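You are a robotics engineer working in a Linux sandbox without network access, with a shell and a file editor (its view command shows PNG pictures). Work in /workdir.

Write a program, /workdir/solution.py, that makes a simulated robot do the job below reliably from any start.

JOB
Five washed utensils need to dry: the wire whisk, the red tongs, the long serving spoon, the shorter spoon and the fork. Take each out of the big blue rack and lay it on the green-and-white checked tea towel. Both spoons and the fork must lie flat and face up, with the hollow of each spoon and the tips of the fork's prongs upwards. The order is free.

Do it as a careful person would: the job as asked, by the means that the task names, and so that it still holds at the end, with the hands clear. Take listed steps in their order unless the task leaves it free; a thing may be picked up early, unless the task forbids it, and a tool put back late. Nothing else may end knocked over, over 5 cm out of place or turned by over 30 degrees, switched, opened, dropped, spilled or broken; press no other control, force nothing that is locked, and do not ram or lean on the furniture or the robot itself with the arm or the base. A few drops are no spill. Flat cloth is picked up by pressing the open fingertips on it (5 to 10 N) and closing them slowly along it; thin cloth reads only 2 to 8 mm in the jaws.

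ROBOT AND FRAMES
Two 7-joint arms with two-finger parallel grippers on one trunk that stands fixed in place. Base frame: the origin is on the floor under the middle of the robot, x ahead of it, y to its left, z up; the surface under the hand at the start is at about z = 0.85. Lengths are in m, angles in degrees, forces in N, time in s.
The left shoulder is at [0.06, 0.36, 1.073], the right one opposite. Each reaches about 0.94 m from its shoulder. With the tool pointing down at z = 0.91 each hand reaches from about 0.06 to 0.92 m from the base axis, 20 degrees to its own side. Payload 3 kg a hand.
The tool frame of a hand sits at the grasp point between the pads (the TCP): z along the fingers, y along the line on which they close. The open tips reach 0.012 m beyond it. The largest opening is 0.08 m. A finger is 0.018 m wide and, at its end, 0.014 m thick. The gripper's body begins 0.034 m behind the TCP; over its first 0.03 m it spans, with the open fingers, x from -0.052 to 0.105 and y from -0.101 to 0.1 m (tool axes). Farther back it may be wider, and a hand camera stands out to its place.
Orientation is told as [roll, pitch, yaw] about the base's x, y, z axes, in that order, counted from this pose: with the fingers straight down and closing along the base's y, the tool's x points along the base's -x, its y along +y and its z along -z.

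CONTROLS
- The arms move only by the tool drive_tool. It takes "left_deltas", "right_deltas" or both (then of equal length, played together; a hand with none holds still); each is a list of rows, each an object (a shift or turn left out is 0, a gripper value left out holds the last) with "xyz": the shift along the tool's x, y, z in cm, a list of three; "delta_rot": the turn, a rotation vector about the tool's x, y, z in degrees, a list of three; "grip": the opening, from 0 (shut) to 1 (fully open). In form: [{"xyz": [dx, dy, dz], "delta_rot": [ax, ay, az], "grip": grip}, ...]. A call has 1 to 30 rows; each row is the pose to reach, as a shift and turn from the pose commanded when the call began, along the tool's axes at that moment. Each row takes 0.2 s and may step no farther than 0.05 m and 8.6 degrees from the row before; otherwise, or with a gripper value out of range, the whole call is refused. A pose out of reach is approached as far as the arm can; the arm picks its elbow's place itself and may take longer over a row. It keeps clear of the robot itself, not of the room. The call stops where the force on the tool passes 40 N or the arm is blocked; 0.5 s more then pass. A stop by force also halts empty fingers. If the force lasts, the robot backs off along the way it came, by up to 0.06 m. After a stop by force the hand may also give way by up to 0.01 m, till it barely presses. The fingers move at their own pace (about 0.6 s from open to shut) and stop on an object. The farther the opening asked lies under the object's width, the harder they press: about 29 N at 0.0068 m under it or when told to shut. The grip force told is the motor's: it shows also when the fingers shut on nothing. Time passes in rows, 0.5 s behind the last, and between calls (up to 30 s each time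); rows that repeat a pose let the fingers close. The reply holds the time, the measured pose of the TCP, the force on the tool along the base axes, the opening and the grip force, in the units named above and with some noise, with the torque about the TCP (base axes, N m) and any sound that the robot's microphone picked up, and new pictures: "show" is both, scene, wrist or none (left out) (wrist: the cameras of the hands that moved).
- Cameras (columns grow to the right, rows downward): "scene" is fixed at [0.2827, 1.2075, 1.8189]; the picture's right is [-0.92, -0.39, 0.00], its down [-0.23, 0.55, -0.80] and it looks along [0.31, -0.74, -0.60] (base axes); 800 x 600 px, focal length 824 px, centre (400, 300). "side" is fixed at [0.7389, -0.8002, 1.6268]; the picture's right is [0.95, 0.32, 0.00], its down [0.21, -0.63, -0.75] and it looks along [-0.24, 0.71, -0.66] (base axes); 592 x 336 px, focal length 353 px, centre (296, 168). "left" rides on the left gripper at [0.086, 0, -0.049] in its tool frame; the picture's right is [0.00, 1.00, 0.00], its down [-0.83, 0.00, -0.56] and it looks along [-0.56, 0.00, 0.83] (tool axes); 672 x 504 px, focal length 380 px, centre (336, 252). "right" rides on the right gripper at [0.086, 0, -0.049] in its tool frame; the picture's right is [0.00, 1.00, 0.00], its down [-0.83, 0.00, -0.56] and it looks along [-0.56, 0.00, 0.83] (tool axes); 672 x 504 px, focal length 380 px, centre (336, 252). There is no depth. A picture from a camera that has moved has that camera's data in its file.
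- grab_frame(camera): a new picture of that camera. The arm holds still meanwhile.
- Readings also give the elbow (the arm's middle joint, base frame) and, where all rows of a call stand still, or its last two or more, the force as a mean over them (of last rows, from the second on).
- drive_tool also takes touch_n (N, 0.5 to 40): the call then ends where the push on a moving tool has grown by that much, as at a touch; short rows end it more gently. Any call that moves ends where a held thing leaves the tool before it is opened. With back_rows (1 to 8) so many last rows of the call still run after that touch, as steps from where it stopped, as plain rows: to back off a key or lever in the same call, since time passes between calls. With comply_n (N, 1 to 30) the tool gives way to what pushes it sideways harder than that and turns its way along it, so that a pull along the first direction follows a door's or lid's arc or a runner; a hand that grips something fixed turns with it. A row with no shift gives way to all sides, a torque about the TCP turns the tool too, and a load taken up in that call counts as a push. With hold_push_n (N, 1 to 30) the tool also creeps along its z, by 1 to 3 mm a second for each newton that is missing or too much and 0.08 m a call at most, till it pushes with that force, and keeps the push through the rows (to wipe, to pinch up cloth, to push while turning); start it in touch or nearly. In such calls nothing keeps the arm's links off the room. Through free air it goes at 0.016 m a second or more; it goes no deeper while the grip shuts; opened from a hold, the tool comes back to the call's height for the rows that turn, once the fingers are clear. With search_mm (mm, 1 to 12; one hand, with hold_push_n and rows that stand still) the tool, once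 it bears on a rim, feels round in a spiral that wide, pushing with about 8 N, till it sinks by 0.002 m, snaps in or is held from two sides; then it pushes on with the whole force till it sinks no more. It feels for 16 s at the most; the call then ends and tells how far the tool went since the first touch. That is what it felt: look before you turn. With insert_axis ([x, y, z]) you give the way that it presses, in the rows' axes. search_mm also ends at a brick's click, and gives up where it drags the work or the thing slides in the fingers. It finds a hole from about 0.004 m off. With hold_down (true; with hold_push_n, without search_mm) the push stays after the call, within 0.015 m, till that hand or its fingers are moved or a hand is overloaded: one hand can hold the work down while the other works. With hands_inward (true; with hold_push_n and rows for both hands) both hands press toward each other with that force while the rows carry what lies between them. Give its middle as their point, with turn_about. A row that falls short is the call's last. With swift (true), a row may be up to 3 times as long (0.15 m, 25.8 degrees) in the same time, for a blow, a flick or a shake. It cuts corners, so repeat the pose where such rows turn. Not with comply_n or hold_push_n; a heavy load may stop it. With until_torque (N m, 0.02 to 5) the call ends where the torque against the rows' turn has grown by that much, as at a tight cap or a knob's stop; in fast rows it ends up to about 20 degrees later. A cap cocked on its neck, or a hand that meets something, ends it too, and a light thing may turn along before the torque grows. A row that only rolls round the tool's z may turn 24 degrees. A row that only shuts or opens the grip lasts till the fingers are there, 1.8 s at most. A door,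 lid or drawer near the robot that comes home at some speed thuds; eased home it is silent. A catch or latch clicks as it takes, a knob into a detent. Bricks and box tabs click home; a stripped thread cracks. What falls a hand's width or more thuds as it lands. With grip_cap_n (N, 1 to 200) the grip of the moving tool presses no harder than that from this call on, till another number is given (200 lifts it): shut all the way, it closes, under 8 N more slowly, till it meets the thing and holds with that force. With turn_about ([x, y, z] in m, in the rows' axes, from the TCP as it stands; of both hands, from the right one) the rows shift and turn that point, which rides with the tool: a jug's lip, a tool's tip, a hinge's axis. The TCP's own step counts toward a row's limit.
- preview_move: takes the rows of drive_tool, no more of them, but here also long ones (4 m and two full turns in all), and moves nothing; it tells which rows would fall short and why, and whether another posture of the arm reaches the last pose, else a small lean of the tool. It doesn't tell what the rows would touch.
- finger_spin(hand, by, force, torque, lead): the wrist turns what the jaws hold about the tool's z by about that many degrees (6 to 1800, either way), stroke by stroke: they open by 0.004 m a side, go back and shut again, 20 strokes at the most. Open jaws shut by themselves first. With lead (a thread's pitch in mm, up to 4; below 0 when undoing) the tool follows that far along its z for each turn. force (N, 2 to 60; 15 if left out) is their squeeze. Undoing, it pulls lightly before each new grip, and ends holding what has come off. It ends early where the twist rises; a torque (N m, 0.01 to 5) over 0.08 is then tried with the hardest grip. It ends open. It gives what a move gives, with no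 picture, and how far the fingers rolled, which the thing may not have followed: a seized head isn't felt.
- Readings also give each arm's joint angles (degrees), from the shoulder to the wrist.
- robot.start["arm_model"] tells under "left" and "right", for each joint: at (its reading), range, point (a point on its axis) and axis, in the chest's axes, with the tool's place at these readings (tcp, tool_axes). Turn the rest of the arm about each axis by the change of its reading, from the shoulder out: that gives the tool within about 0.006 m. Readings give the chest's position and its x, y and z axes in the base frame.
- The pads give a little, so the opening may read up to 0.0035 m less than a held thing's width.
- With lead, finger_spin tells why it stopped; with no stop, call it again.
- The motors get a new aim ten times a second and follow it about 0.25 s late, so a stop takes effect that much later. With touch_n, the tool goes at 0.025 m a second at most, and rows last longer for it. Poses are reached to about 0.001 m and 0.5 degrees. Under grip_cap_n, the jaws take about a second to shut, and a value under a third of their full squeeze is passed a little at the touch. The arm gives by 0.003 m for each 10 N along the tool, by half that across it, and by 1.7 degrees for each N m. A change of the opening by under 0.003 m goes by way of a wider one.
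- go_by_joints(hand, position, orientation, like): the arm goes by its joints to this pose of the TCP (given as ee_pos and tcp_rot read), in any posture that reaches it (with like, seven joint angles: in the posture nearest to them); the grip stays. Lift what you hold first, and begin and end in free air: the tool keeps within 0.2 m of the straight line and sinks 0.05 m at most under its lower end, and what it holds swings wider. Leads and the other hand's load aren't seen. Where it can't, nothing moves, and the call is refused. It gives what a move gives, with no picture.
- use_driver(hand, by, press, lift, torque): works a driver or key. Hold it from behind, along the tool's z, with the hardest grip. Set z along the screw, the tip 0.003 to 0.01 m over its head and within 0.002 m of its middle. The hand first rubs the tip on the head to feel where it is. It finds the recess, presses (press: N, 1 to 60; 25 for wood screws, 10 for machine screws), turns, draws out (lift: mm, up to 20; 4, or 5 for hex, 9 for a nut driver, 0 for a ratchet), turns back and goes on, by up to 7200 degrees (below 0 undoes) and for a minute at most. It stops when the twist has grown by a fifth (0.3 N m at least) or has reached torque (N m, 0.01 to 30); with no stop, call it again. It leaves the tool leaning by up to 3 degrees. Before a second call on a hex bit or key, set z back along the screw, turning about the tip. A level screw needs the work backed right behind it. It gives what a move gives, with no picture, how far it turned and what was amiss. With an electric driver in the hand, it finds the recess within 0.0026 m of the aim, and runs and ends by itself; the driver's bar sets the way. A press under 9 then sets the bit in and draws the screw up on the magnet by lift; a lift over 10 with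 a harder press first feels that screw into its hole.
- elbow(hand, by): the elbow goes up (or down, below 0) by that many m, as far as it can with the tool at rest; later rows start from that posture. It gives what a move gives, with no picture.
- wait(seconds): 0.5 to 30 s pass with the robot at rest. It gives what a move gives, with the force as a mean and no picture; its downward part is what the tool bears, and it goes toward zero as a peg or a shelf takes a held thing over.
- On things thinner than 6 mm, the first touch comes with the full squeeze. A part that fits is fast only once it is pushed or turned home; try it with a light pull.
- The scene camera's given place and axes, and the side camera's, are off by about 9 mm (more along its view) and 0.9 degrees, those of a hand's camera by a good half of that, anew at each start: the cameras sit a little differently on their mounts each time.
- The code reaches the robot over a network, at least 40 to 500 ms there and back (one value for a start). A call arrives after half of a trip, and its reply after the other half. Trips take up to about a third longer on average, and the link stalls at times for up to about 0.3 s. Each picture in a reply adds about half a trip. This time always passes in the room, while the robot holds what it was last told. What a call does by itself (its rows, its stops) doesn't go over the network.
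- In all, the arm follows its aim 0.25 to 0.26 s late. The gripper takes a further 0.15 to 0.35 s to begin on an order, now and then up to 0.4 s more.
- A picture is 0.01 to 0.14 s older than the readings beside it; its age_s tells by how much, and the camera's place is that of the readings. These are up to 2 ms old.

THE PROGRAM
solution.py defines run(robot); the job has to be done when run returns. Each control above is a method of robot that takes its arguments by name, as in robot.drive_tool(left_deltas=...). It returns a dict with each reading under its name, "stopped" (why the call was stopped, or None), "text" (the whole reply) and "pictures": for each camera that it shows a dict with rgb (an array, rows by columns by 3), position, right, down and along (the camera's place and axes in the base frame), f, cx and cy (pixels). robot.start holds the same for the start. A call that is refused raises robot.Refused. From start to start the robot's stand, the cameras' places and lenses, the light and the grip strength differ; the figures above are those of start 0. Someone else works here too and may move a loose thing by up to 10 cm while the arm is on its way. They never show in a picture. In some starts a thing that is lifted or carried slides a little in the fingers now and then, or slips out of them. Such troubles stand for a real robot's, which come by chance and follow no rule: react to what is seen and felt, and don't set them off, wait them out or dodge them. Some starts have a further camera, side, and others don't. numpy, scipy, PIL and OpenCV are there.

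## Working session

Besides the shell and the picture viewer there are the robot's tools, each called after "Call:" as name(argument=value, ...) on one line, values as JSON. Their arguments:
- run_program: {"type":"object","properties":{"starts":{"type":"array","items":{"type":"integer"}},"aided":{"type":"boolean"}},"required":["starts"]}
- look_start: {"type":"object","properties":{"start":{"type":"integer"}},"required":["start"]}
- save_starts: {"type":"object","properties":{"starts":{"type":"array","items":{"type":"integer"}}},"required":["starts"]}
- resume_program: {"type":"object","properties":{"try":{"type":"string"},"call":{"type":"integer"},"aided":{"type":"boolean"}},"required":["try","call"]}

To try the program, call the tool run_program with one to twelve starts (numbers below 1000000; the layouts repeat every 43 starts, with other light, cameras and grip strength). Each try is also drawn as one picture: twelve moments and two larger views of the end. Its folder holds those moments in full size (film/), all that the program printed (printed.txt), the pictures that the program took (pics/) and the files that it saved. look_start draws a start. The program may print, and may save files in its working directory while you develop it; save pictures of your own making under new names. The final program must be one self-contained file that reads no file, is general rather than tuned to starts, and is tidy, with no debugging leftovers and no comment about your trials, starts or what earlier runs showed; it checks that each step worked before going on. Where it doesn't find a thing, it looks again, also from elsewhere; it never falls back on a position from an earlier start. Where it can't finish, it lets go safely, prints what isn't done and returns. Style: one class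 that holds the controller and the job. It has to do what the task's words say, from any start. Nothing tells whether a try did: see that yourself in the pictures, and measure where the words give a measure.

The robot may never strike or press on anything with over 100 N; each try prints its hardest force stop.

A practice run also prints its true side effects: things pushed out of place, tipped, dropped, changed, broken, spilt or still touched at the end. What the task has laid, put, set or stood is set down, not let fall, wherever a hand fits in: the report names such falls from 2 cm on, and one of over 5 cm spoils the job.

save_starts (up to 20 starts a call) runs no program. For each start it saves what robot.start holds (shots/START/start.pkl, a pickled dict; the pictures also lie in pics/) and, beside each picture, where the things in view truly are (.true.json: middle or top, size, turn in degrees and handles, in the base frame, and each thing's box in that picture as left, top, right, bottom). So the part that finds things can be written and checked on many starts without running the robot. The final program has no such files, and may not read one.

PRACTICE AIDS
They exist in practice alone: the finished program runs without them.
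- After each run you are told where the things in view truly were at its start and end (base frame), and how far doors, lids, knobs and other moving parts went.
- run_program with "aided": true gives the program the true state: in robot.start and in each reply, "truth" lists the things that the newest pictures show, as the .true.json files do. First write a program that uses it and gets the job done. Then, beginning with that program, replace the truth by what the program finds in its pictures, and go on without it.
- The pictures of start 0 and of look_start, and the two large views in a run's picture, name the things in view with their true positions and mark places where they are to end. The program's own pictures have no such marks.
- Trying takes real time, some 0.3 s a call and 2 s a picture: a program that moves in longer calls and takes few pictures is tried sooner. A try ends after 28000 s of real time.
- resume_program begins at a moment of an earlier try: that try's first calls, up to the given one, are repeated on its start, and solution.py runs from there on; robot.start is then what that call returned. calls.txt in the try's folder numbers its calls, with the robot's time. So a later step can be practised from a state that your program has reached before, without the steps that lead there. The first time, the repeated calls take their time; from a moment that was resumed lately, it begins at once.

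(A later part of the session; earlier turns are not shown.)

```bash
cd /workdir; cat > dev/mont.py <<'E'
import sys,pickle,numpy as np,cv2
cam=sys.argv[1]; starts=[int(a) for a in sys.argv[3:]]
ims=[]
for s in starts:
    d=pickle.load(open(f'shots/{s}/start.pkl','rb'))
    im=cv2.resize(d['pictures'][cam]['rgb'],(500,375),interpolation=cv2.INTER_AREA)[:,:,::-1].copy()
    cv2.putText(im,str(s),(5,20),0,0.7,(0,255,255),2); ims.append(im)
while len(ims)%4: ims.append(ims[0]*0)
cv2.imwrite(sys.argv[2],np.vstack([np.hstack(ims[i:i+4]) for i in range(0,len(ims),4)]))
E
python3 dev/mont.py right dev/m_right.png 0 1 2 3 4 5 11 24 26 30 33 39; python3 dev/mont.py scene dev/m_scene.png 0 1 2 3 4 5 11 24 26 30 33 39; python3 dev/mont.py left dev/m_left.png 0 1 2 3 4 5 11 24 26 30 33 39
python3 - <<'E'
import pickle
for s in range(46):
    d=pickle.load(open(f'shots/{s}/start.pkl','rb'))
    print(s,d['left_ee_pos'],d['left_tcp_rot'],d['right_ee_pos'],d['right_tcp_rot'],d['chest position'],[ (c,round(p['f']),p['rgb'].shape[:2]) for c,p in d['pictures'].items()], d['pictures']['scene']['position'])
E
```

```text
0 [0.5927, 0.3056, 1.2266] [0.0, 0.0, 0.0] [0.5175, -0.2519, 1.2115] [0.0, 0.0, 0.0] [0.0, -0.0001, 1.0732] [('scene', 824, (600, 800)), ('right', 380, (504, 672)), ('left', 380, (504, 672)), ('side', 353, (336, 592))] [0.2827 1.2075 1.8189]
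1 [0.3331, 0.043, 1.1478] [0.0, 0.0, 0.0] [0.5016, -0.4294, 1.146] [0.0, 0.0, 0.0] [-0.0001, -0.0001, 1.0728] [('scene', 606, (600, 800)), ('right', 380, (504, 672)), ('left', 380, (504, 672)), ('side', 366, (336, 592))] [ 0.8244 -0.9107  1.5784]
2 [0.5987, 0.1206, 1.1355] [0.0, 0.0, 0.0] [0.5091, -0.3419, 1.1842] [0.0, 0.0, 0.0] [0.0, -0.0, 1.073] [('scene', 581, (600, 800)), ('right', 380, (504, 672)), ('left', 380, (504, 672)), ('side', 462, (336, 592))] [ 0.7236 -0.8668  1.6444]
3 [0.6305, 0.2301, 1.131] [0.0, 0.0, 0.0] [0.5158, -0.2612, 1.1678] [0.0, 0.0, 0.0] [-0.0, -0.0, 1.073] [('scene', 630, (600, 800)), ('right', 380, (504, 672)), ('left', 380, (504, 672)), ('side', 462, (336, 592))] [ 0.5518 -0.8456  1.5892]
4 [0.6125, 0.1017, 1.1356] [0.0, 0.0, 0.0] [0.4219, -0.3735, 1.1706] [0.0, 0.0, 0.0] [-0.0002, -0.0002, 1.0728] [('scene', 487, (600, 800)), ('right', 380, (504, 672)), ('left', 380, (504, 672)), ('side', 456, (336, 592))] [ 0.525  -0.685   1.8854]
5 [0.5189, 0.061, 1.1834] [0.0, 0.0, 0.0] [0.476, -0.3948, 1.1765] [0.0, 0.0, 0.0] [0.0001, 0.0001, 1.073] [('scene', 547, (600, 800)), ('right', 380, (504, 672)), ('left', 380, (504, 672)), ('side', 462, (336, 592))] [ 0.3906 -0.8237  1.7274]
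6 [0.5264, 0.2413, 1.1584] [0.0, 0.0, 0.0] [0.6096, -0.1875, 1.1547] [0.0, 0.0, 0.0] [-0.0, 0.0, 1.0729] [('scene', 553, (600, 800)), ('right', 380, (504, 672)), ('left', 380, (504, 672)), ('side', 462, (336, 592))] [ 0.2932 -0.6163  1.82  ]
7 [0.3325, 0.0482, 1.1549] [0.0, 0.0, 0.0] [0.4462, -0.4349, 1.177] [0.0, 0.1, 0.0] [0.0001, 0.0001, 1.0731] [('scene', 541, (600, 800)), ('right', 380, (504, 672)), ('left', 380, (504, 672)), ('side', 462, (336, 592))] [ 0.3129 -0.8561  1.7066]
8 [0.607, 0.1204, 1.1439] [0.0, 0.0, 0.0] [0.4819, -0.3506, 1.1605] [0.0, 0.0, 0.0] [0.0, -0.0002, 1.073] [('scene', 551, (600, 800)), ('right', 380, (504, 672)), ('left', 380, (504, 672)), ('side', 462, (336, 592))] [ 0.3051 -0.8191  1.713 ]
9 [0.559, 0.2883, 1.2296] [0.0, 0.0, 0.0] [0.6121, -0.195, 1.1513] [0.0, 0.0, 0.0] [0.0002, 0.0001, 1.0729] [('scene', 624, (600, 800)), ('right', 380, (504, 672)), ('left', 380, (504, 672)), ('side', 462, (336, 592))] [ 0.606  -0.834   1.6047]
10 [0.5739, 0.0878, 1.2169] [0.0, 0.0, 0.0] [0.5313, -0.4282, 1.2073] [0.0, 0.0, 0.0] [0.0001, -0.0, 1.073] [('scene', 522, (600, 800)), ('right', 380, (504, 672)), ('left', 380, (504, 672)), ('side', 462, (336, 592))] [ 0.2766 -0.7747  1.7798]
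11 [0.507, 0.2373, 1.213] [0.0, 0.0, 0.0] [0.547, -0.2544, 1.1372] [0.0, 0.0, 0.0] [0.0, -0.0001, 1.0731] [('scene', 623, (600, 800)), ('right', 380, (504, 672)), ('left', 380, (504, 672)), ('side', 462, (336, 592))] [ 0.7951 -0.7875  1.6378]
12 [0.4611, 0.2421, 1.2078] [0.0, 0.0, 0.0] [0.4869, -0.2366, 1.1746] [0.0, 0.0, 0.0] [0.0, 0.0, 1.073] [('scene', 609, (600, 800)), ('right', 380, (504, 672)), ('left', 380, (504, 672)), ('side', 462, (336, 592))] [ 0.8635 -0.7728  1.6112]
13 [0.5448, 0.1117, 1.1328] [0.0, 0.0, 0.0] [0.426, -0.3958, 1.1674] [0.0, 0.0, 0.0] [-0.0001, 0.0001, 1.0731] [('scene', 571, (600, 800)), ('right', 380, (504, 672)), ('left', 380, (504, 672)), ('side', 462, (336, 592))] [ 0.4279 -0.9526  1.6036]
14 [0.5944, 0.1257, 1.2144] [0.0, 0.0, 0.0] [0.4374, -0.3192, 1.1493] [0.0, 0.0, 0.0] [-0.0, -0.0001, 1.0729] [('scene', 743, (600, 800)), ('right', 380, (504, 672)), ('left', 380, (504, 672)), ('side', 462, (336, 592))] [ 0.0488 -0.9898  1.959 ]
15 [0.5664, 0.2632, 1.1666] [0.0, 0.0, 0.0] [0.5864, -0.251, 1.2323] [0.0, 0.0, 0.0] [-0.0001, -0.0, 1.0731] [('scene', 590, (600, 800)), ('right', 380, (504, 672)), ('left', 380, (504, 672)), ('side', 462, (336, 592))] [ 0.5757 -0.7812  1.6847]
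16 [0.5431, 0.0088, 1.1875] [0.0, 0.0, 0.0] [0.4466, -0.34, 1.1992] [0.0, 0.0, 0.0] [-0.0002, 0.0001, 1.073] [('scene', 532, (600, 800)), ('right', 380, (504, 672)), ('left', 380, (504, 672)), ('side', 462, (336, 592))] [ 0.4837 -0.9007  1.6809]
17 [0.6188, 0.1594, 1.1548] [0.0, 0.0, 0.0] [0.5825, -0.3355, 1.1967] [0.0, 0.0, 0.0] [0.0001, 0.0001, 1.0728] [('scene', 653, (600, 800)), ('right', 380, (504, 672)), ('left', 380, (504, 672)), ('side', 462, (336, 592))] [ 0.2    -0.8451  1.639 ]
18 [0.4992, 0.2065, 1.1885] [0.0, 0.0, 0.0] [0.5784, -0.2847, 1.1424] [0.0, 0.0, 0.0] [0.0, -0.0, 1.0731] [('scene', 824, (600, 800)), ('right', 380, (504, 672)), ('left', 380, (504, 672)), ('side', 442, (336, 592))] [-0.0433  1.0776  1.8224]
19 [0.6115, 0.1063, 1.2057] [0.0, 0.0, 0.0] [0.4055, -0.3939, 1.1496] [0.0, 0.0, 0.0] [-0.0001, -0.0001, 1.0731] [('scene', 563, (600, 800)), ('right', 380, (504, 672)), ('left', 380, (504, 672)), ('side', 462, (336, 592))] [ 0.0741 -0.6846  1.7662]
20 [0.5082, 0.1186, 1.1874] [0.0, 0.0, 0.0] [0.5735, -0.3611, 1.1949] [0.0, 0.0, 0.0] [0.0002, -0.0, 1.0732] [('scene', 614, (600, 800)), ('right', 380, (504, 672)), ('left', 380, (504, 672)), ('side', 462, (336, 592))] [ 0.8526 -0.8845  1.5494]
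21 [0.4762, 0.1996, 1.1516] [0.0, 0.0, 0.0] [0.6096, -0.2352, 1.1789] [0.0, 0.0, 0.0] [-0.0, 0.0001, 1.073] [('scene', 564, (600, 800)), ('right', 380, (504, 672)), ('left', 380, (504, 672)), ('side', 462, (336, 592))] [ 0.5111 -0.7189  1.76  ]
22 [0.3323, 0.0488, 1.1783] [0.0, 0.0, 0.0] [0.41, -0.3212, 1.1755] [0.0, 0.0, 0.0] [-0.0, -0.0, 1.0729] [('scene', 568, (600, 800)), ('right', 380, (504, 672)), ('left', 380, (504, 672)), ('side', 415, (336, 592))] [ 0.5999 -0.9552  1.5967]
23 [0.5773, 0.1546, 1.1474] [0.0, 0.0, 0.0] [0.4585, -0.291, 1.2265] [0.0, 0.0, 0.0] [-0.0001, -0.0002, 1.073] [('scene', 534, (600, 800)), ('right', 380, (504, 672)), ('left', 380, (504, 672)), ('side', 368, (336, 592))] [ 0.1692 -0.5943  1.8624]
24 [0.3329, 0.0441, 1.1825] [0.0, 0.0, 0.0] [0.4568, -0.333, 1.1448] [0.0, 0.0, 0.0] [0.0, -0.0001, 1.073] [('scene', 744, (600, 800)), ('right', 380, (504, 672)), ('left', 380, (504, 672)), ('side', 391, (336, 592))] [0.5761 0.7445 1.6159]
25 [0.6272, 0.0934, 1.1782] [0.0, 0.0, 0.0] [0.589, -0.353, 1.2341] [0.0, 0.0, 0.0] [-0.0, 0.0001, 1.073] [('scene', 651, (600, 800)), ('right', 380, (504, 672)), ('left', 380, (504, 672)), ('side', 462, (336, 592))] [ 0.1614 -0.7743  1.7049]
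26 [0.478, 0.0819, 1.2347] [0.0, 0.0, 0.0] [0.4559, -0.4536, 1.1625] [0.0, 0.0, 0.0] [0.0001, -0.0001, 1.0729] [('scene', 751, (600, 800)), ('right', 380, (504, 672)), ('left', 380, (504, 672)), ('side', 462, (336, 592))] [-0.0931 -0.6538  2.1688]
27 [0.6176, 0.0982, 1.1906] [0.0, 0.0, 0.0] [0.4622, -0.4101, 1.2125] [0.0, 0.0, 0.0] [0.0002, 0.0001, 1.0731] [('scene', 824, (600, 800)), ('right', 380, (504, 672)), ('left', 380, (504, 672)), ('side', 421, (336, 592))] [ 0.0106 -1.2942  2.2672]
28 [0.5494, 0.0919, 1.2026] [0.0, 0.0, 0.0] [0.5164, -0.3987, 1.1779] [0.0, 0.0, 0.0] [-0.0, 0.0001, 1.0728] [('scene', 752, (600, 800)), ('right', 380, (504, 672)), ('left', 380, (504, 672)), ('side', 307, (336, 592))] [-0.0372 -0.9262  1.9752]
29 [0.5805, 0.1506, 1.1737] [0.0, 0.0, 0.0] [0.5914, -0.3547, 1.2059] [0.0, 0.0, 0.0] [0.0, -0.0, 1.0729] [('scene', 610, (600, 800)), ('right', 380, (504, 672)), ('left', 380, (504, 672)), ('side', 394, (336, 592))] [ 0.868  -0.8677  1.5655]
30 [0.5515, 0.2523, 1.1785] [0.0, 0.0, 0.0] [0.497, -0.2177, 1.1956] [0.0, 0.0, 0.0] [0.0001, 0.0001, 1.0729] [('scene', 564, (600, 800)), ('right', 380, (504, 672)), ('left', 380, (504, 672)), ('side', 462, (336, 592))] [ 0.5906 -0.7606  1.7357]
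31 [0.6, 0.2065, 1.1736] [0.0, 0.0, 0.0] [0.578, -0.3424, 1.1467] [0.0, 0.0, 0.0] [0.0001, 0.0001, 1.0728] [('scene', 599, (600, 800)), ('right', 380, (504, 672)), ('left', 380, (504, 672)), ('side', 462, (336, 592))] [0.3339 0.9213 1.5581]
32 [0.3325, 0.0468, 1.1617] [0.0, 0.0, 0.0] [0.5561, -0.3848, 1.2236] [0.0, 0.0, 0.0] [-0.0, -0.0002, 1.0729] [('scene', 824, (600, 800)), ('right', 380, (504, 672)), ('left', 380, (504, 672)), ('side', 462, (336, 592))] [ 0.6972 -1.2422  1.726 ]
33 [0.3336, 0.0395, 1.1534] [0.0, 0.0, 0.0] [0.396, -0.3264, 1.1756] [0.0, 0.0, 0.0] [-0.0001, 0.0001, 1.073] [('scene', 493, (600, 800)), ('right', 380, (504, 672)), ('left', 380, (504, 672)), ('side', 417, (336, 592))] [ 0.5412 -0.669   1.8764]
34 [0.3347, 0.0286, 1.1289] [0.0, 0.0, 0.0] [0.4582, -0.2764, 1.2023] [0.0, 0.0, 0.0] [-0.0, 0.0001, 1.073] [('scene', 603, (600, 800)), ('right', 380, (504, 672)), ('left', 380, (504, 672)), ('side', 462, (336, 592))] [0.5602 0.7282 1.7086]
35 [0.5803, 0.1123, 1.1439] [0.0, 0.0, 0.0] [0.4288, -0.2967, 1.1505] [0.0, 0.0, 0.0] [-0.0001, -0.0, 1.073] [('scene', 722, (600, 800)), ('right', 380, (504, 672)), ('left', 380, (504, 672)), ('side', 462, (336, 592))] [ 0.2096 -0.9828  2.0295]
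36 [0.5722, 0.0804, 1.2121] [0.0, 0.0, 0.0] [0.5198, -0.4411, 1.1459] [0.0, 0.0, 0.0] [0.0001, 0.0, 1.073] [('scene', 807, (600, 800)), ('right', 380, (504, 672)), ('left', 380, (504, 672)), ('side', 462, (336, 592))] [-0.1489 -0.937   1.889 ]
37 [0.5493, 0.1523, 1.1911] [0.0, 0.0, 0.0] [0.4494, -0.3403, 1.1433] [0.0, 0.0, 0.0] [0.0003, -0.0001, 1.0729] [('scene', 540, (600, 800)), ('right', 380, (504, 672)), ('left', 380, (504, 672)), ('side', 452, (336, 592))] [ 0.5614 -0.8467  1.6997]
38 [0.5107, 0.0516, 1.224] [0.0, 0.0, 0.0] [0.501, -0.3146, 1.2214] [0.0, 0.0, 0.0] [0.0, 0.0, 1.0728] [('scene', 569, (600, 800)), ('right', 380, (504, 672)), ('left', 380, (504, 672)), ('side', 462, (336, 592))] [ 0.5298 -0.9145  1.6177]
39 [0.4848, 0.0175, 1.1784] [0.0, 0.0, 0.0] [0.4706, -0.3747, 1.2117] [0.0, 0.0, 0.0] [0.0003, 0.0, 1.0728] [('scene', 528, (600, 800)), ('right', 380, (504, 672)), ('left', 380, (504, 672)), ('side', 462, (336, 592))] [ 0.3439 -0.8316  1.7408]
40 [0.557, 0.057, 1.2373] [0.0, 0.0, 0.0] [0.5071, -0.3022, 1.1483] [0.0, 0.0, 0.0] [-0.0, -0.0002, 1.0731] [('scene', 555, (600, 800)), ('right', 380, (504, 672)), ('left', 380, (504, 672)), ('side', 462, (336, 592))] [ 0.6136 -0.859   1.6612]
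41 [0.4814, 0.0599, 1.2287] [0.0, 0.0, 0.0] [0.4113, -0.3163, 1.1352] [0.0, 0.0, 0.0] [0.0002, -0.0, 1.0728] [('scene', 568, (600, 800)), ('right', 380, (504, 672)), ('left', 380, (504, 672)), ('side', 462, (336, 592))] [ 0.6197 -0.8925  1.6386]
42 [0.6268, 0.1368, 1.2226] [0.0, 0.0, 0.0] [0.4734, -0.3349, 1.1655] [0.0, 0.0, 0.0] [-0.0, 0.0, 1.0731] [('scene', 824, (600, 800)), ('right', 380, (504, 672)), ('left', 380, (504, 672)), ('side', 277, (336, 592))] [0.5313 0.7375 1.6997]
43 [0.5062, 0.279, 1.1355] [0.0, 0.0, 0.0] [0.6218, -0.2397, 1.1597] [0.0, 0.0, 0.0] [0.0001, 0.0001, 1.073] [('scene', 737, (600, 800)), ('right', 380, (504, 672)), ('left', 380, (504, 672)), ('side', 462, (336, 592))] [ 0.3369 -0.8846  2.0691]
44 [0.515, 0.0946, 1.2319] [0.0, 0.0, 0.0] [0.3753, -0.3685, 1.2314] [0.0, 0.0, 0.0] [0.0002, -0.0002, 1.073] [('scene', 518, (600, 800)), ('right', 380, (504, 672)), ('left', 380, (504, 672)), ('side', 462, (336, 592))] [ 0.4771 -0.8628  1.7261]
45 [0.533, 0.1261, 1.1469] [0.0, 0.0, 0.0] [0.5166, -0.3408, 1.2144] [0.0, 0.0, 0.0] [-0.0, -0.0001, 1.073] [('scene', 574, (600, 800)), ('right', 380, (504, 672)), ('left', 380, (504, 672)), ('side', 406, (336, 592))] [ 0.6858 -0.8773  1.6427]
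```

View /workdir/dev/m_right.png

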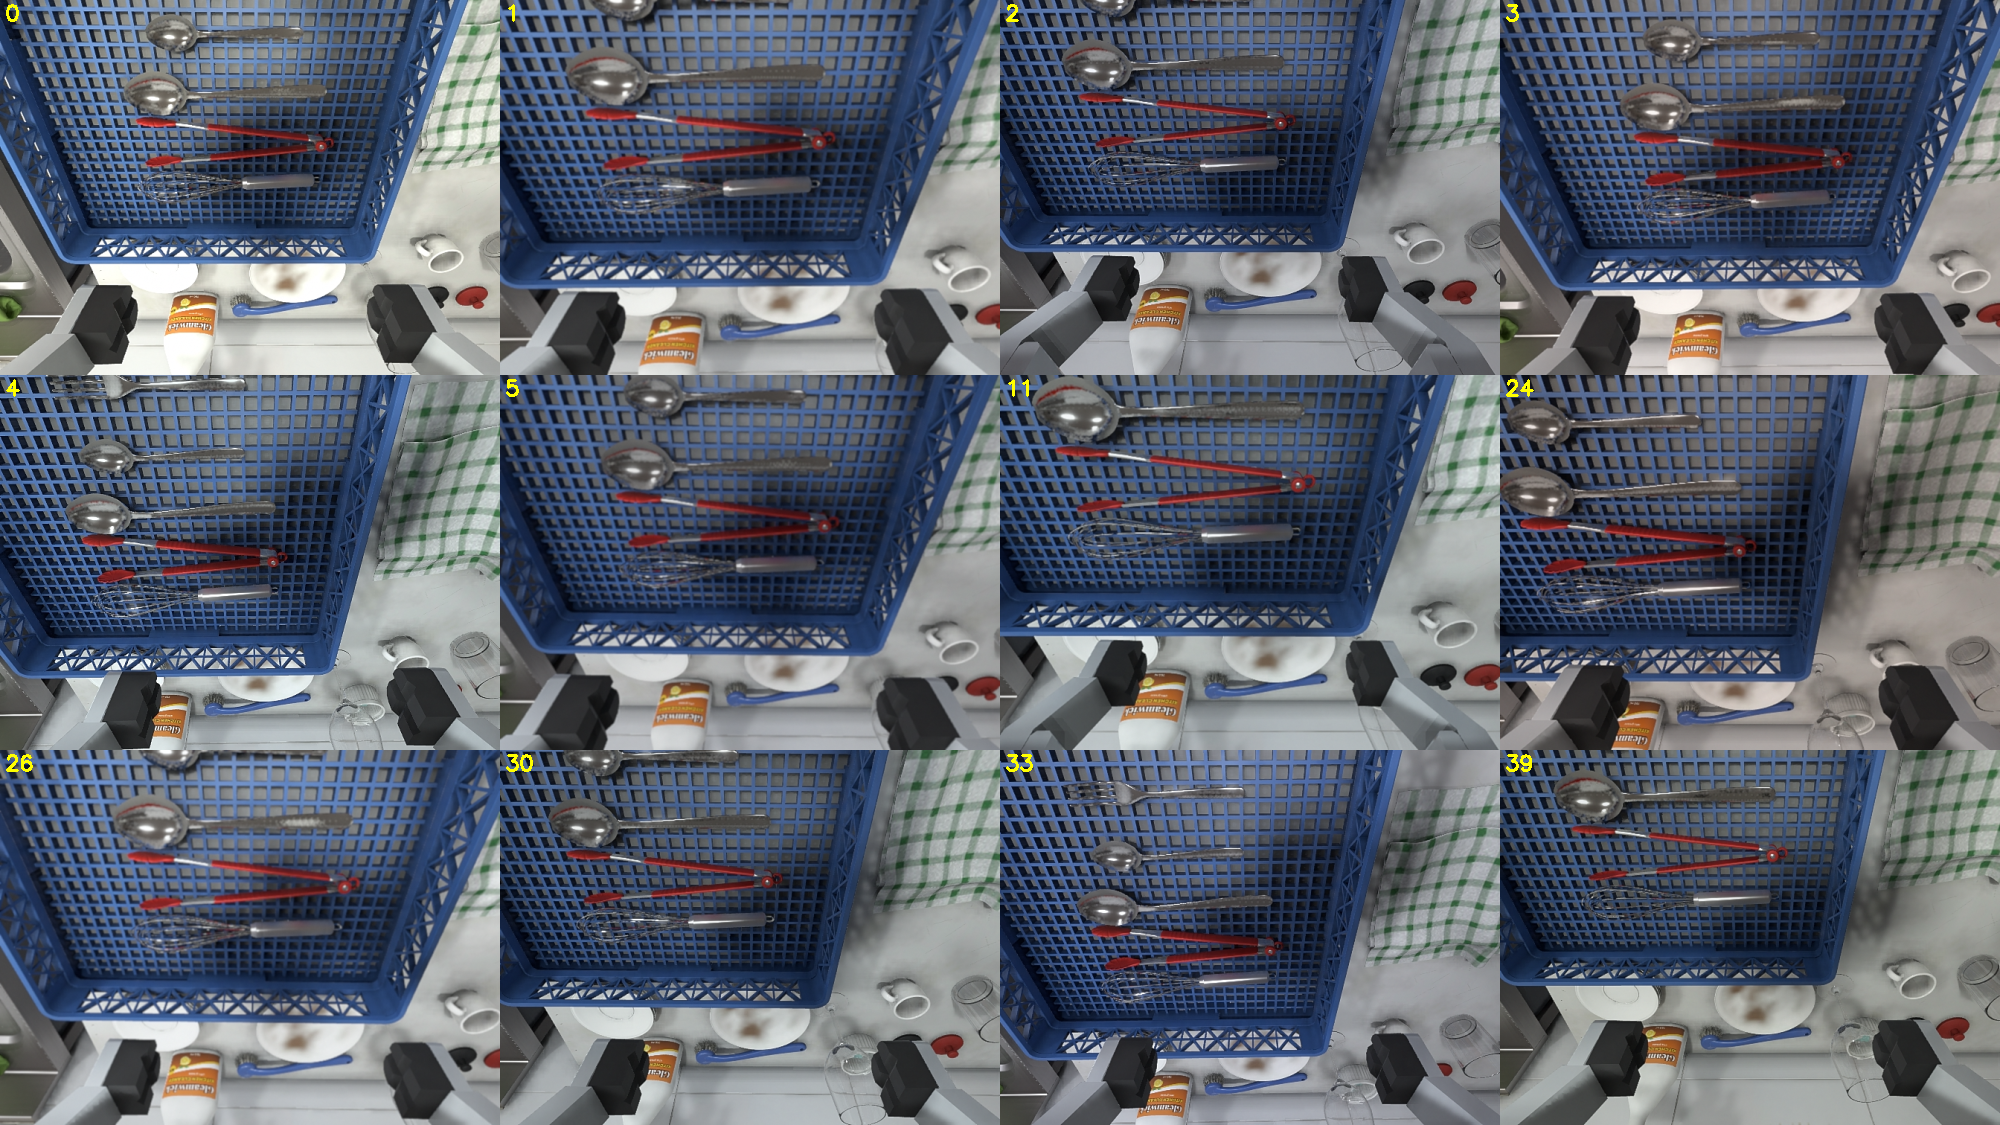

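View /workdir/dev/m_scene.png

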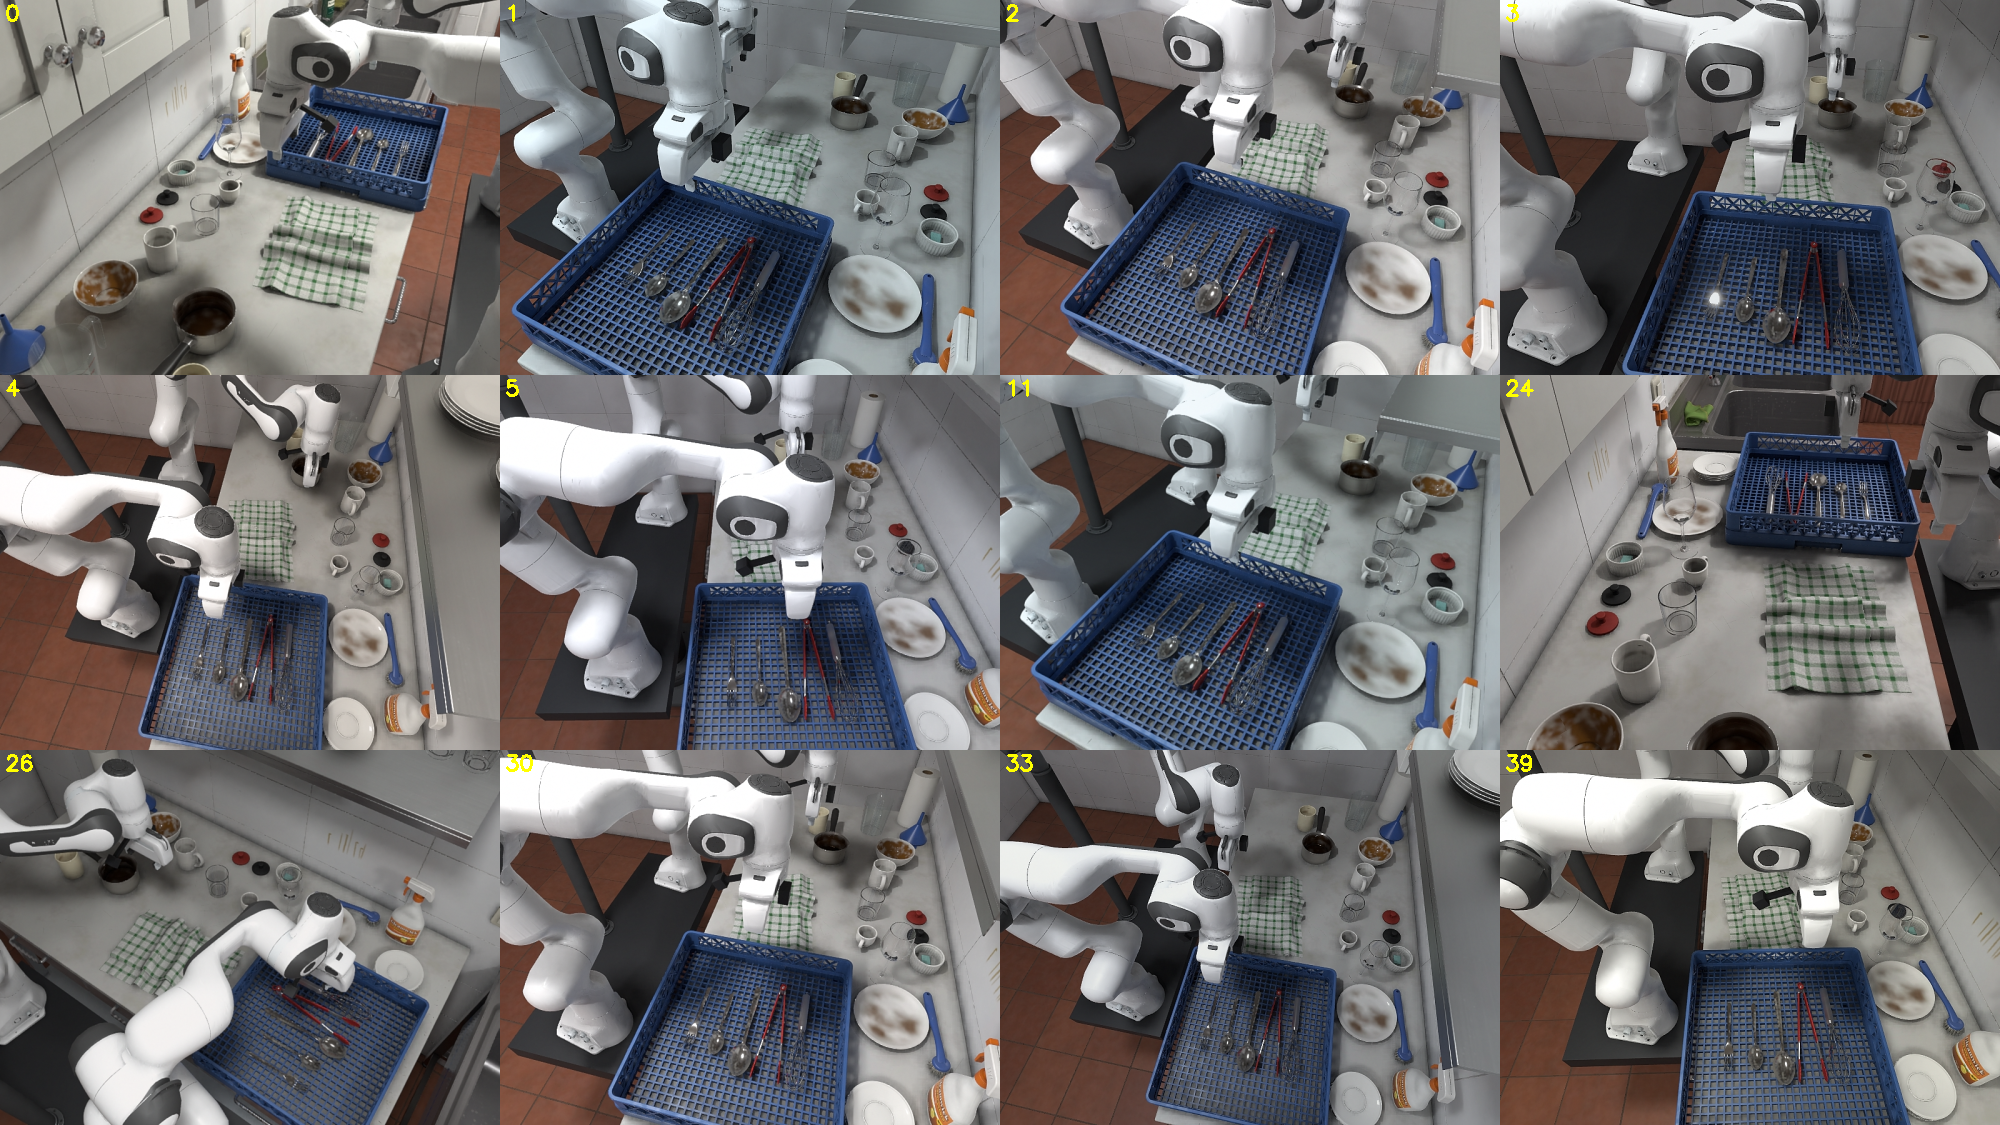

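```bash
cd /workdir; python3 - <<'E'
import pickle,cv2,numpy as np,json,glob
d=pickle.load(open('shots/33/start.pkl','rb'))
im=d['pictures']['right']['rgb'][20:360,60:420,::-1]
a=cv2.resize(im,None,fx=3,fy=3,interpolation=cv2.INTER_CUBIC)
d=pickle.load(open('shots/24/start.pkl','rb'))
im=d['pictures']['scene']['rgb'][180:520,380:700,::-1]
b=cv2.resize(im,None,fx=3,fy=3,interpolation=cv2.INTER_CUBIC)
cv2.imwrite('dev/z.png',np.hstack([a,b]))
for s in (1,2,11,26,33):
    T={}
    for f in glob.glob(f'shots/{s}/pics/*.true.json'):
        for t in json.load(open(f))['things']: T[t['name']]=t
    print(s,list(T), T['checked tea towel'])
    d=pickle.load(open(f'shots/{s}/start.pkl','rb'))
    for h in ('left','right'):
        p=d['pictures'][h]; print(h,p['position']-np.array(d[h+'_ee_pos']),p['along'],p['right'])
E
```

```text
1 ['whisk', 'checked tea towel', 'tongs', 'serving spoon', 'spoon', 'fork', 'blue cup rack', 'middle bench drawer', 'wine glass'] {'name': 'checked tea towel', 'centre': [0.474, 0.0, 0.858], 'corners': [[0.629, -0.178, 0.851], [0.585, 0.199, 0.851], [0.311, 0.173, 0.851], [0.353, -0.199, 0.853]], 'top_z': 0.888, 'box': [67, 87, 498, 356]}
left [-0.0862  0.0001  0.0503] [ 5.615e-01 -2.000e-04 -8.274e-01] [1.2e-03 1.0e+00 7.0e-04]
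right [-8.72e-02  1.00e-04  4.96e-02] [ 0.5614  0.     -0.8275] [1.1e-03 1.0e+00 7.0e-04]
2 ['whisk', 'checked tea towel', 'tongs', 'serving spoon', 'spoon', 'fork', 'tumbler', 'blue cup rack', 'espresso cup', 'mug', 'milk pan', 'wine glass'] {'name': 'checked tea towel', 'centre': [0.474, 0.05, 0.858], 'corners': [[0.628, -0.128, 0.851], [0.585, 0.249, 0.851], [0.311, 0.223, 0.851], [0.353, -0.149, 0.853]], 'top_z': 0.888, 'box': [0, 0, 521, 150]}
left [-0.0862 -0.0003  0.0501] [ 5.617e-01  6.000e-04 -8.274e-01] [-6.e-04  1.e+00  4.e-04]
right [-0.0867 -0.0009  0.048 ] [ 5.617e-01  6.000e-04 -8.274e-01] [-7.e-04  1.e+00  3.e-04]
11 ['whisk', 'checked tea towel', 'tongs', 'serving spoon', 'spoon', 'fork', 'blue cup rack', 'wine glass', 'used side plate', 'tumbler', 'saucer', 'spray bottle trigger'] {'name': 'checked tea towel', 'centre': [0.474, 0.15, 0.858], 'corners': [[0.629, -0.028, 0.851], [0.585, 0.349, 0.851], [0.311, 0.323, 0.851], [0.353, -0.049, 0.853]], 'top_z': 0.888, 'box': [27, 0, 458, 202]}
left [-0.0857  0.      0.0502] [ 0.5617 -0.0022 -0.8273] [ 0.0014  1.     -0.0017]
right [-0.0847  0.0007  0.0482] [ 0.5619 -0.0022 -0.8272] [ 0.0013  1.     -0.0017]
26 ['whisk', 'checked tea towel', 'tongs', 'serving spoon', 'spoon', 'fork', 'blue cup rack', 'tumbler'] {'name': 'checked tea towel', 'centre': [0.424, 0.0, 0.858], 'corners': [[0.578, -0.178, 0.851], [0.535, 0.199, 0.851], [0.261, 0.173, 0.851], [0.303, -0.199, 0.853]], 'top_z': 0.888, 'box': [43, 0, 447, 172]}
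left [-0.0858  0.      0.0505] [ 0.5624 -0.002  -0.8268] [ 0.0014  1.     -0.0015]
right [-0.0848  0.0005  0.0492] [ 0.5625 -0.0015 -0.8267] [ 1.6e-03  1.0e+00 -7.0e-04]
33 ['whisk', 'checked tea towel', 'tongs', 'serving spoon', 'spoon', 'fork', 'blue cup rack', 'middle bench drawer'] {'name': 'checked tea towel', 'centre': [0.474, 0.05, 0.858], 'corners': [[0.629, -0.128, 0.851], [0.585, 0.249, 0.851], [0.311, 0.223, 0.851], [0.353, -0.149, 0.853]], 'top_z': 0.888, 'box': [126, 86, 549, 351]}
left [-0.0863 -0.0006  0.0508] [ 5.627e-01  8.000e-04 -8.266e-01] [-1.5e-03  1.0e+00 -1.0e-04]
right [-0.086  -0.0014  0.0492] [ 5.629e-01  8.000e-04 -8.266e-01] [-1.2e-03  1.0e+00  1.0e-04]
```

View /workdir/dev/z.png

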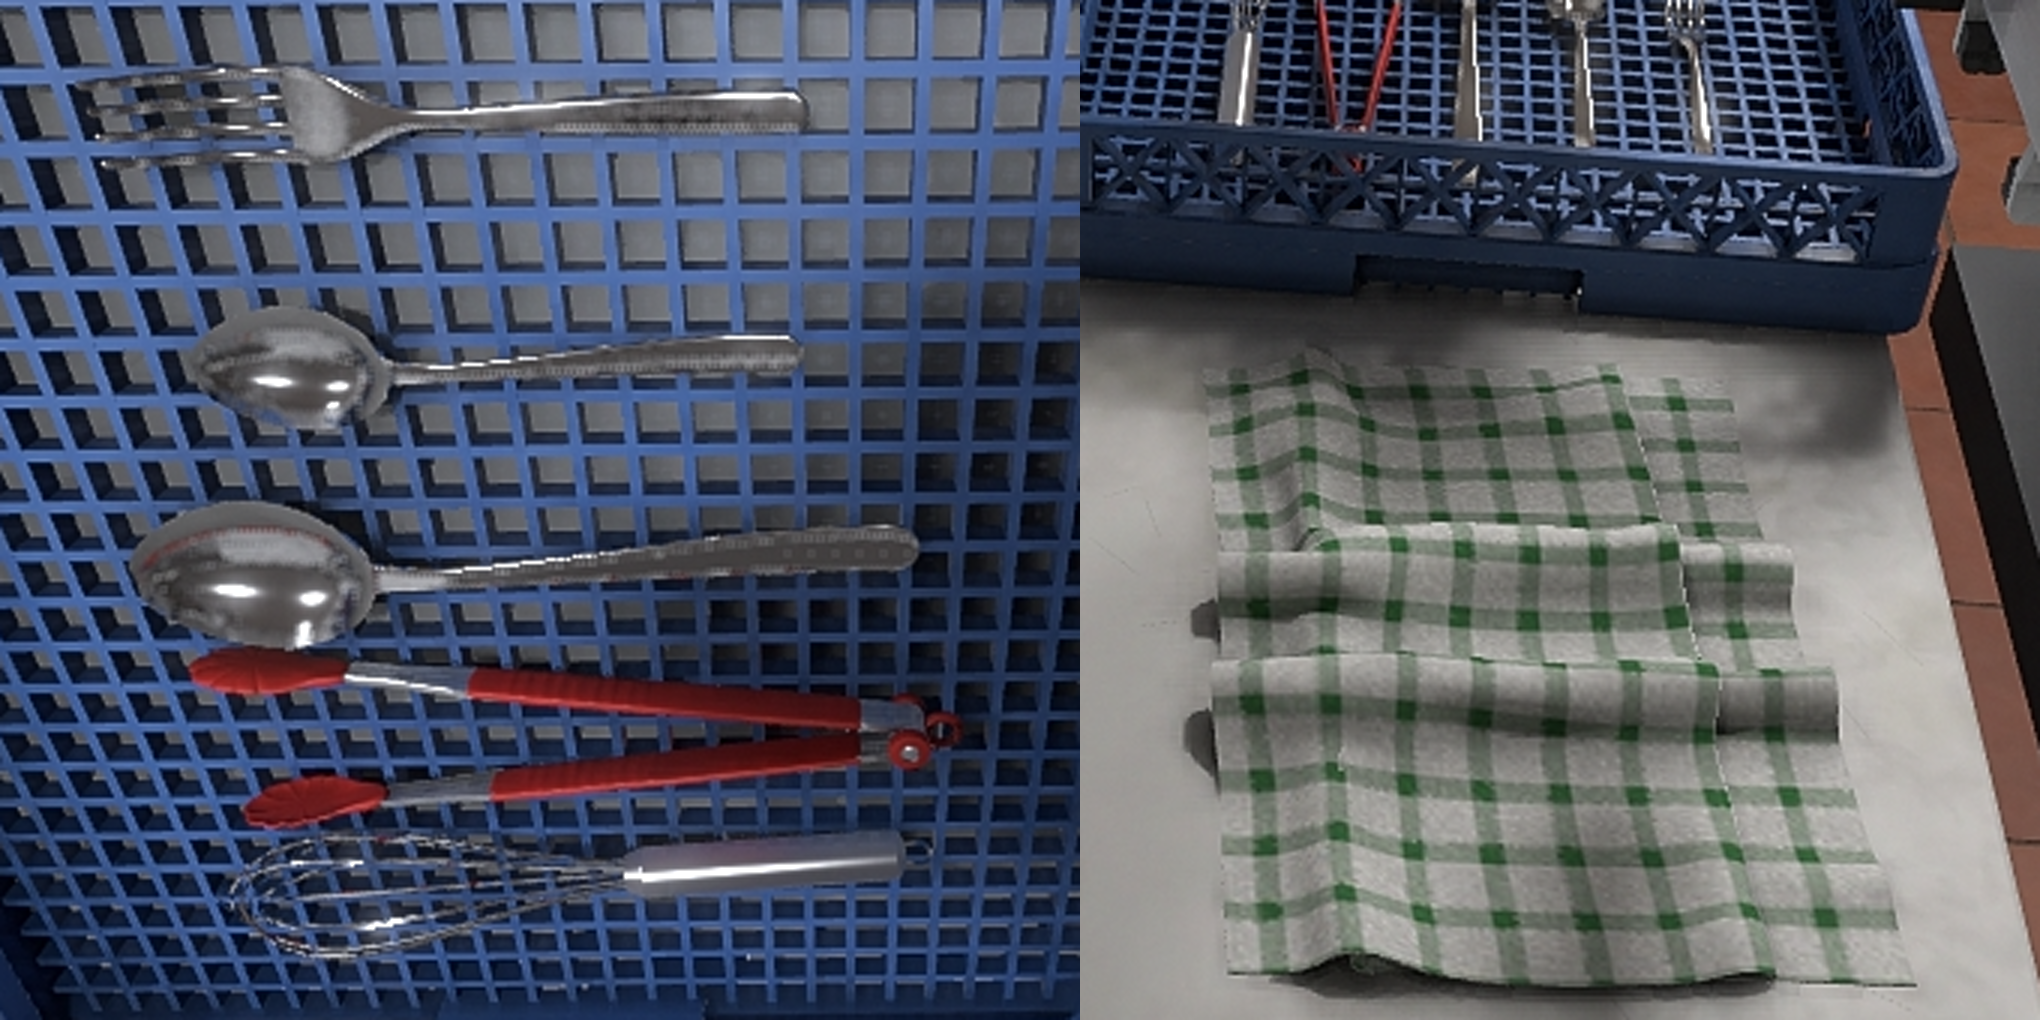

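```bash
cd /workdir; cat > dev/base.py <<'E'
import numpy as np, pickle, cv2
from scipy.spatial.transform import Rotation as Rot
DOWN=np.diag([-1.,1.,-1.])
def ori(yaw=0,pitch=0,roll=0):
    "yaw about base z, then pitch about the hand's closing axis, roll about its x"
    return Rot.from_euler('ZYX',[yaw,pitch,roll],degrees=True).as_matrix()@DOWN
class B:
    def __init__(s,robot):
        s.r=robot; s.last=robot.start; s.pics=[]
    def pose(s,h):
        return np.array(s.last[h+'_ee_pos']),Rot.from_euler('xyz',s.last[h+'_tcp_rot'],degrees=True).as_matrix()@DOWN
    def move(s,h,p,R=None,grip=None,step=0.04,turn=8,hold=0,**kw):
        while True:
            p0,R0=s.pose(h)
            R1=R0 if R is None else R
            d=R0.T@(np.array(p)-p0); rv=Rot.from_matrix(R0.T@R1).as_rotvec(degrees=True)
            n=max(1,int(np.ceil(max(np.linalg.norm(d)/step,np.linalg.norm(rv)/turn))))
            rows=[dict(xyz=(d*100*min(i,n)/n).tolist(),delta_rot=(rv*min(i,n)/n).tolist()) for i in range(1,n+1+hold)][:30]
            if grip is not None:
                for r in rows: r['grip']=grip
            s.last=s.r.drive_tool(**{h+'_deltas':rows},**kw)
            if s.last['stopped']: print('STOP',s.last['stopped'])
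            if n<=30 or s.last['stopped']: return s.last
    def snap(s,c,tag=''):
        r=s.r.grab_frame(camera=c)
        p=dict(r['pictures'][c]); p['tag']=tag; p['cam']=c; p['truth']=r.get('truth')
        for h in('left','right'): p[h+'_pose']=s.pose(h)
        p['width']=s.last.get(c+'_gripper_width')
        s.pics.append(p); return p
    def save(s): pickle.dump(s.pics,open('pics.pkl','wb'))
E
cat dev/base.py > solution.py; cat >> solution.py <<'E'
def run(robot):
    b=B(robot)
    T={t['name']:t for t in robot.start['truth']}
    rk=np.array(T['blue cup rack']['centre']); tw=np.array(T['checked tea towel']['centre'])
    r=robot.grab_frame(camera='right'); print(r.keys()); print(r['text'])
    # rack from above
    b.move('right',[rk[0]+0.0,rk[1]+0.02,1.25],ori(0,34)); print(b.last['text']); b.snap('right','rack')
    b.move('right',[rk[0]-0.1,rk[1]+0.02,1.2],ori(0,0)); b.snap('right','rack')
    for dx in (-0.14,-0.07,0,0.07,0.14):
        b.move('right',[rk[0]+dx,rk[1]+0.06,1.02],ori(-90,0)); print(b.last['right_joint angles']); b.snap('right','near')
    for dx in (-0.14,-0.07,0,0.07,0.14):
        b.move('right',[rk[0]+dx+0.01,rk[1]+0.02,1.0],ori(0,0)); b.snap('right','near0')
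    b.move('right',[rk[0],rk[1],1.2],ori(0,0))
    for dx,dy in ((0,0),(-0.05,0),(0,0.05),(0,-0.05),(-0.1,0)):
        b.move('left',[tw[0]+dx-0.02,tw[1]+dy,1.15],ori(0,15)); b.snap('left','towel')
    b.move('left',[tw[0],tw[1],0.95],ori(90,0),grip=0); b.snap('left','shut')
    for dy in np.arange(-0.12,0.16,0.02):
        b.move('left',[tw[0],tw[1]+dy,0.92],ori(90,0))
        r=b.move('left',[tw[0],tw[1]+dy,0.855],ori(90,0),step=0.004,touch_n=1.5)
        print(round(dy,2),r['left_ee_pos'],r['left_ft_force'],r['clock'])
        b.move('left',[tw[0],tw[1]+dy,0.92],ori(90,0))
    print(r['text'])
    b.move('left',[tw[0]-0.02,tw[1],1.15],ori(0,15),grip=1); b.snap('left','towel after')
    b.save()
E
```

```text
(no output)
```

Call:
run_program(starts=[0], aided=true)

```text
start 0: the program ran to its end; ended at 116 s after 85 calls; force stops 0; side effects: none; picture: runs/004_start0/film.png
truly, at the start (base frame, m): whisk middle [0.68, -0.28, 0.89], turned -90.0 degrees; checked tea towel middle [0.524, 0.2, 0.858]; tongs middle [0.625, -0.275, 0.878], turned -90.0 degrees; serving spoon middle [0.54, -0.28, 0.874], turned -90.0 degrees; spoon middle [0.47, -0.28, 0.872], turned -90.0 degrees; fork middle [0.4, -0.28, 0.874], turned -90.0 degrees; blue cup rack middle [0.54, -0.3, 0.901], turned -90.0 degrees; tumbler middle [0.84, 0.25, 0.896], turned -90.0 degrees
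truly, at the end (base frame, m): whisk middle [0.68, -0.28, 0.89], turned -90.0 degrees; checked tea towel middle [0.524, 0.201, 0.856]; tongs middle [0.625, -0.275, 0.878], turned -90.0 degrees; serving spoon middle [0.54, -0.28, 0.874], turned -90.0 degrees; spoon middle [0.47, -0.28, 0.872], turned -90.0 degrees; fork middle [0.4, -0.28, 0.874], turned -90.0 degrees; blue cup rack middle [0.54, -0.3, 0.901], turned -90.0 degrees; tumbler middle [0.84, 0.25, 0.896], turned -90.0 degrees; espresso cup middle [0.83, 0.1, 0.878], turned -110.0 degrees; middle bench drawer middle [0.468, 0.21, 0.713], slid to 0.0 (shut 0.0, open 0.4)
truly, parts that move: right bench drawer slides from 0 (shut) to 400 (open) mm: 0 at the start, 0 to 0 on the way, 0 at the end; spray bottle trigger turns from 0 (shut) to 20 (open) degrees: -0 at the start, -0 to -0 on the way, -0 at the end; middle bench drawer slides from 0 (shut) to 400 (open) mm: 0 at the start, 0 to 0 on the way, 0 at the end
98, 0.8654] [0.4, 0.2, 1.7] 73.9
STOP stopped in row 12 (left hand): the force on the tool changed by as much as was asked; the commanded pose now lies on the row's line, as far along as the tool got
0.04 [0.5256, 0.2391, 0.8783] [-0.1, -0.6, 1.8] 78.8
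STOP stopped in row 13 (left hand): the force on the tool changed by as much as was asked; the commanded pose now lies on the row's line, as far along as the tool got
0.06 [0.5255, 0.2617, 0.8785] [0.6, 1.3, 1.6] 83.7
STOP stopped in row 16 (left hand): the force on the tool changed by as much as was asked; the commanded pose now lies on the row's line, as far along as the tool got
0.08 [0.5253, 0.2797, 0.8656] [0.2, -0.7, 1.9] 89.4
STOP stopped in row 16 (left hand): the force on the tool changed by as much as was asked; the commanded pose now lies on the row's line, as far along as the tool got
0.1 [0.5246, 0.2995, 0.8652] [0.0, 0.4, 2.1] 94.9
STOP stopped in row 16 (left hand): the force on the tool changed by as much as was asked; the commanded pose now lies on the row's line, as far along as the tool got
0.12 [0.524, 0.3197, 0.8653] [-0.8, 0.4, 1.7] 100.4
STOP stopped in row 17 (left hand): the force on the tool changed by as much as was asked; the commanded pose now lies on the row's line, as far along as the tool got
0.14 [0.525, 0.3395, 0.8654] [-0.1, 1.0, 0.7] 106.1
STOP stopped in row 16 (left hand): the force on the tool changed by as much as was asked; the commanded pose now lies on the row's line, as far along as the tool got
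0.16 [0.524, 0.3597, 0.8661] [-0.6, -0.4, 2.3] 111.6
clock: 111.6
left_ee_pos: [0.524, 0.3597, 0.8661]
left_tcp_rot: [0.1, -0.2, 90.1]
left_ft_force: [-0.6, -0.4, 2.3]
left_wrist_torque: [0.0, -0.01, 0.0]
left_gripper_width: 0.0
left_grip_force: 23.0
left_joint angles: [18.4, 8.3, -17.6, 144.4, 4.9, 27.9, 86.7]
left_elbow: [0.1848, 0.3453, 1.3738]
right_ee_pos: [0.5376, -0.2984, 1.2017]
right_tcp_rot: [0.0, -0.3, -0.2]
right_ft_force: [0.1, -0.2, 0.6]
right_wrist_torque: [-0.03, -0.01, -0.03]
right_gripper_width: 0.0801
right_grip_force: 0.0
right_joint angles: [-18.1, -15.9, 22.3, 115.4, 6.1, 79.2, 2.5]
right_elbow: [0.0559, -0.325, 1.395]
left joints allow a turn about the tool's z of: [300.0, -30.0]
chest position: [-0.0001, -0.0001, 1.0732]
chest axes: [[1.0, 0.0, 0.0001], [0.0, 1.0, 0.0], [-0.0001, 0.0, 1.0]]
stopped in row 16 (left hand): the force on the tool changed by as much as was asked; the commanded pose now lies on the row's line, as far along as the tool got
```

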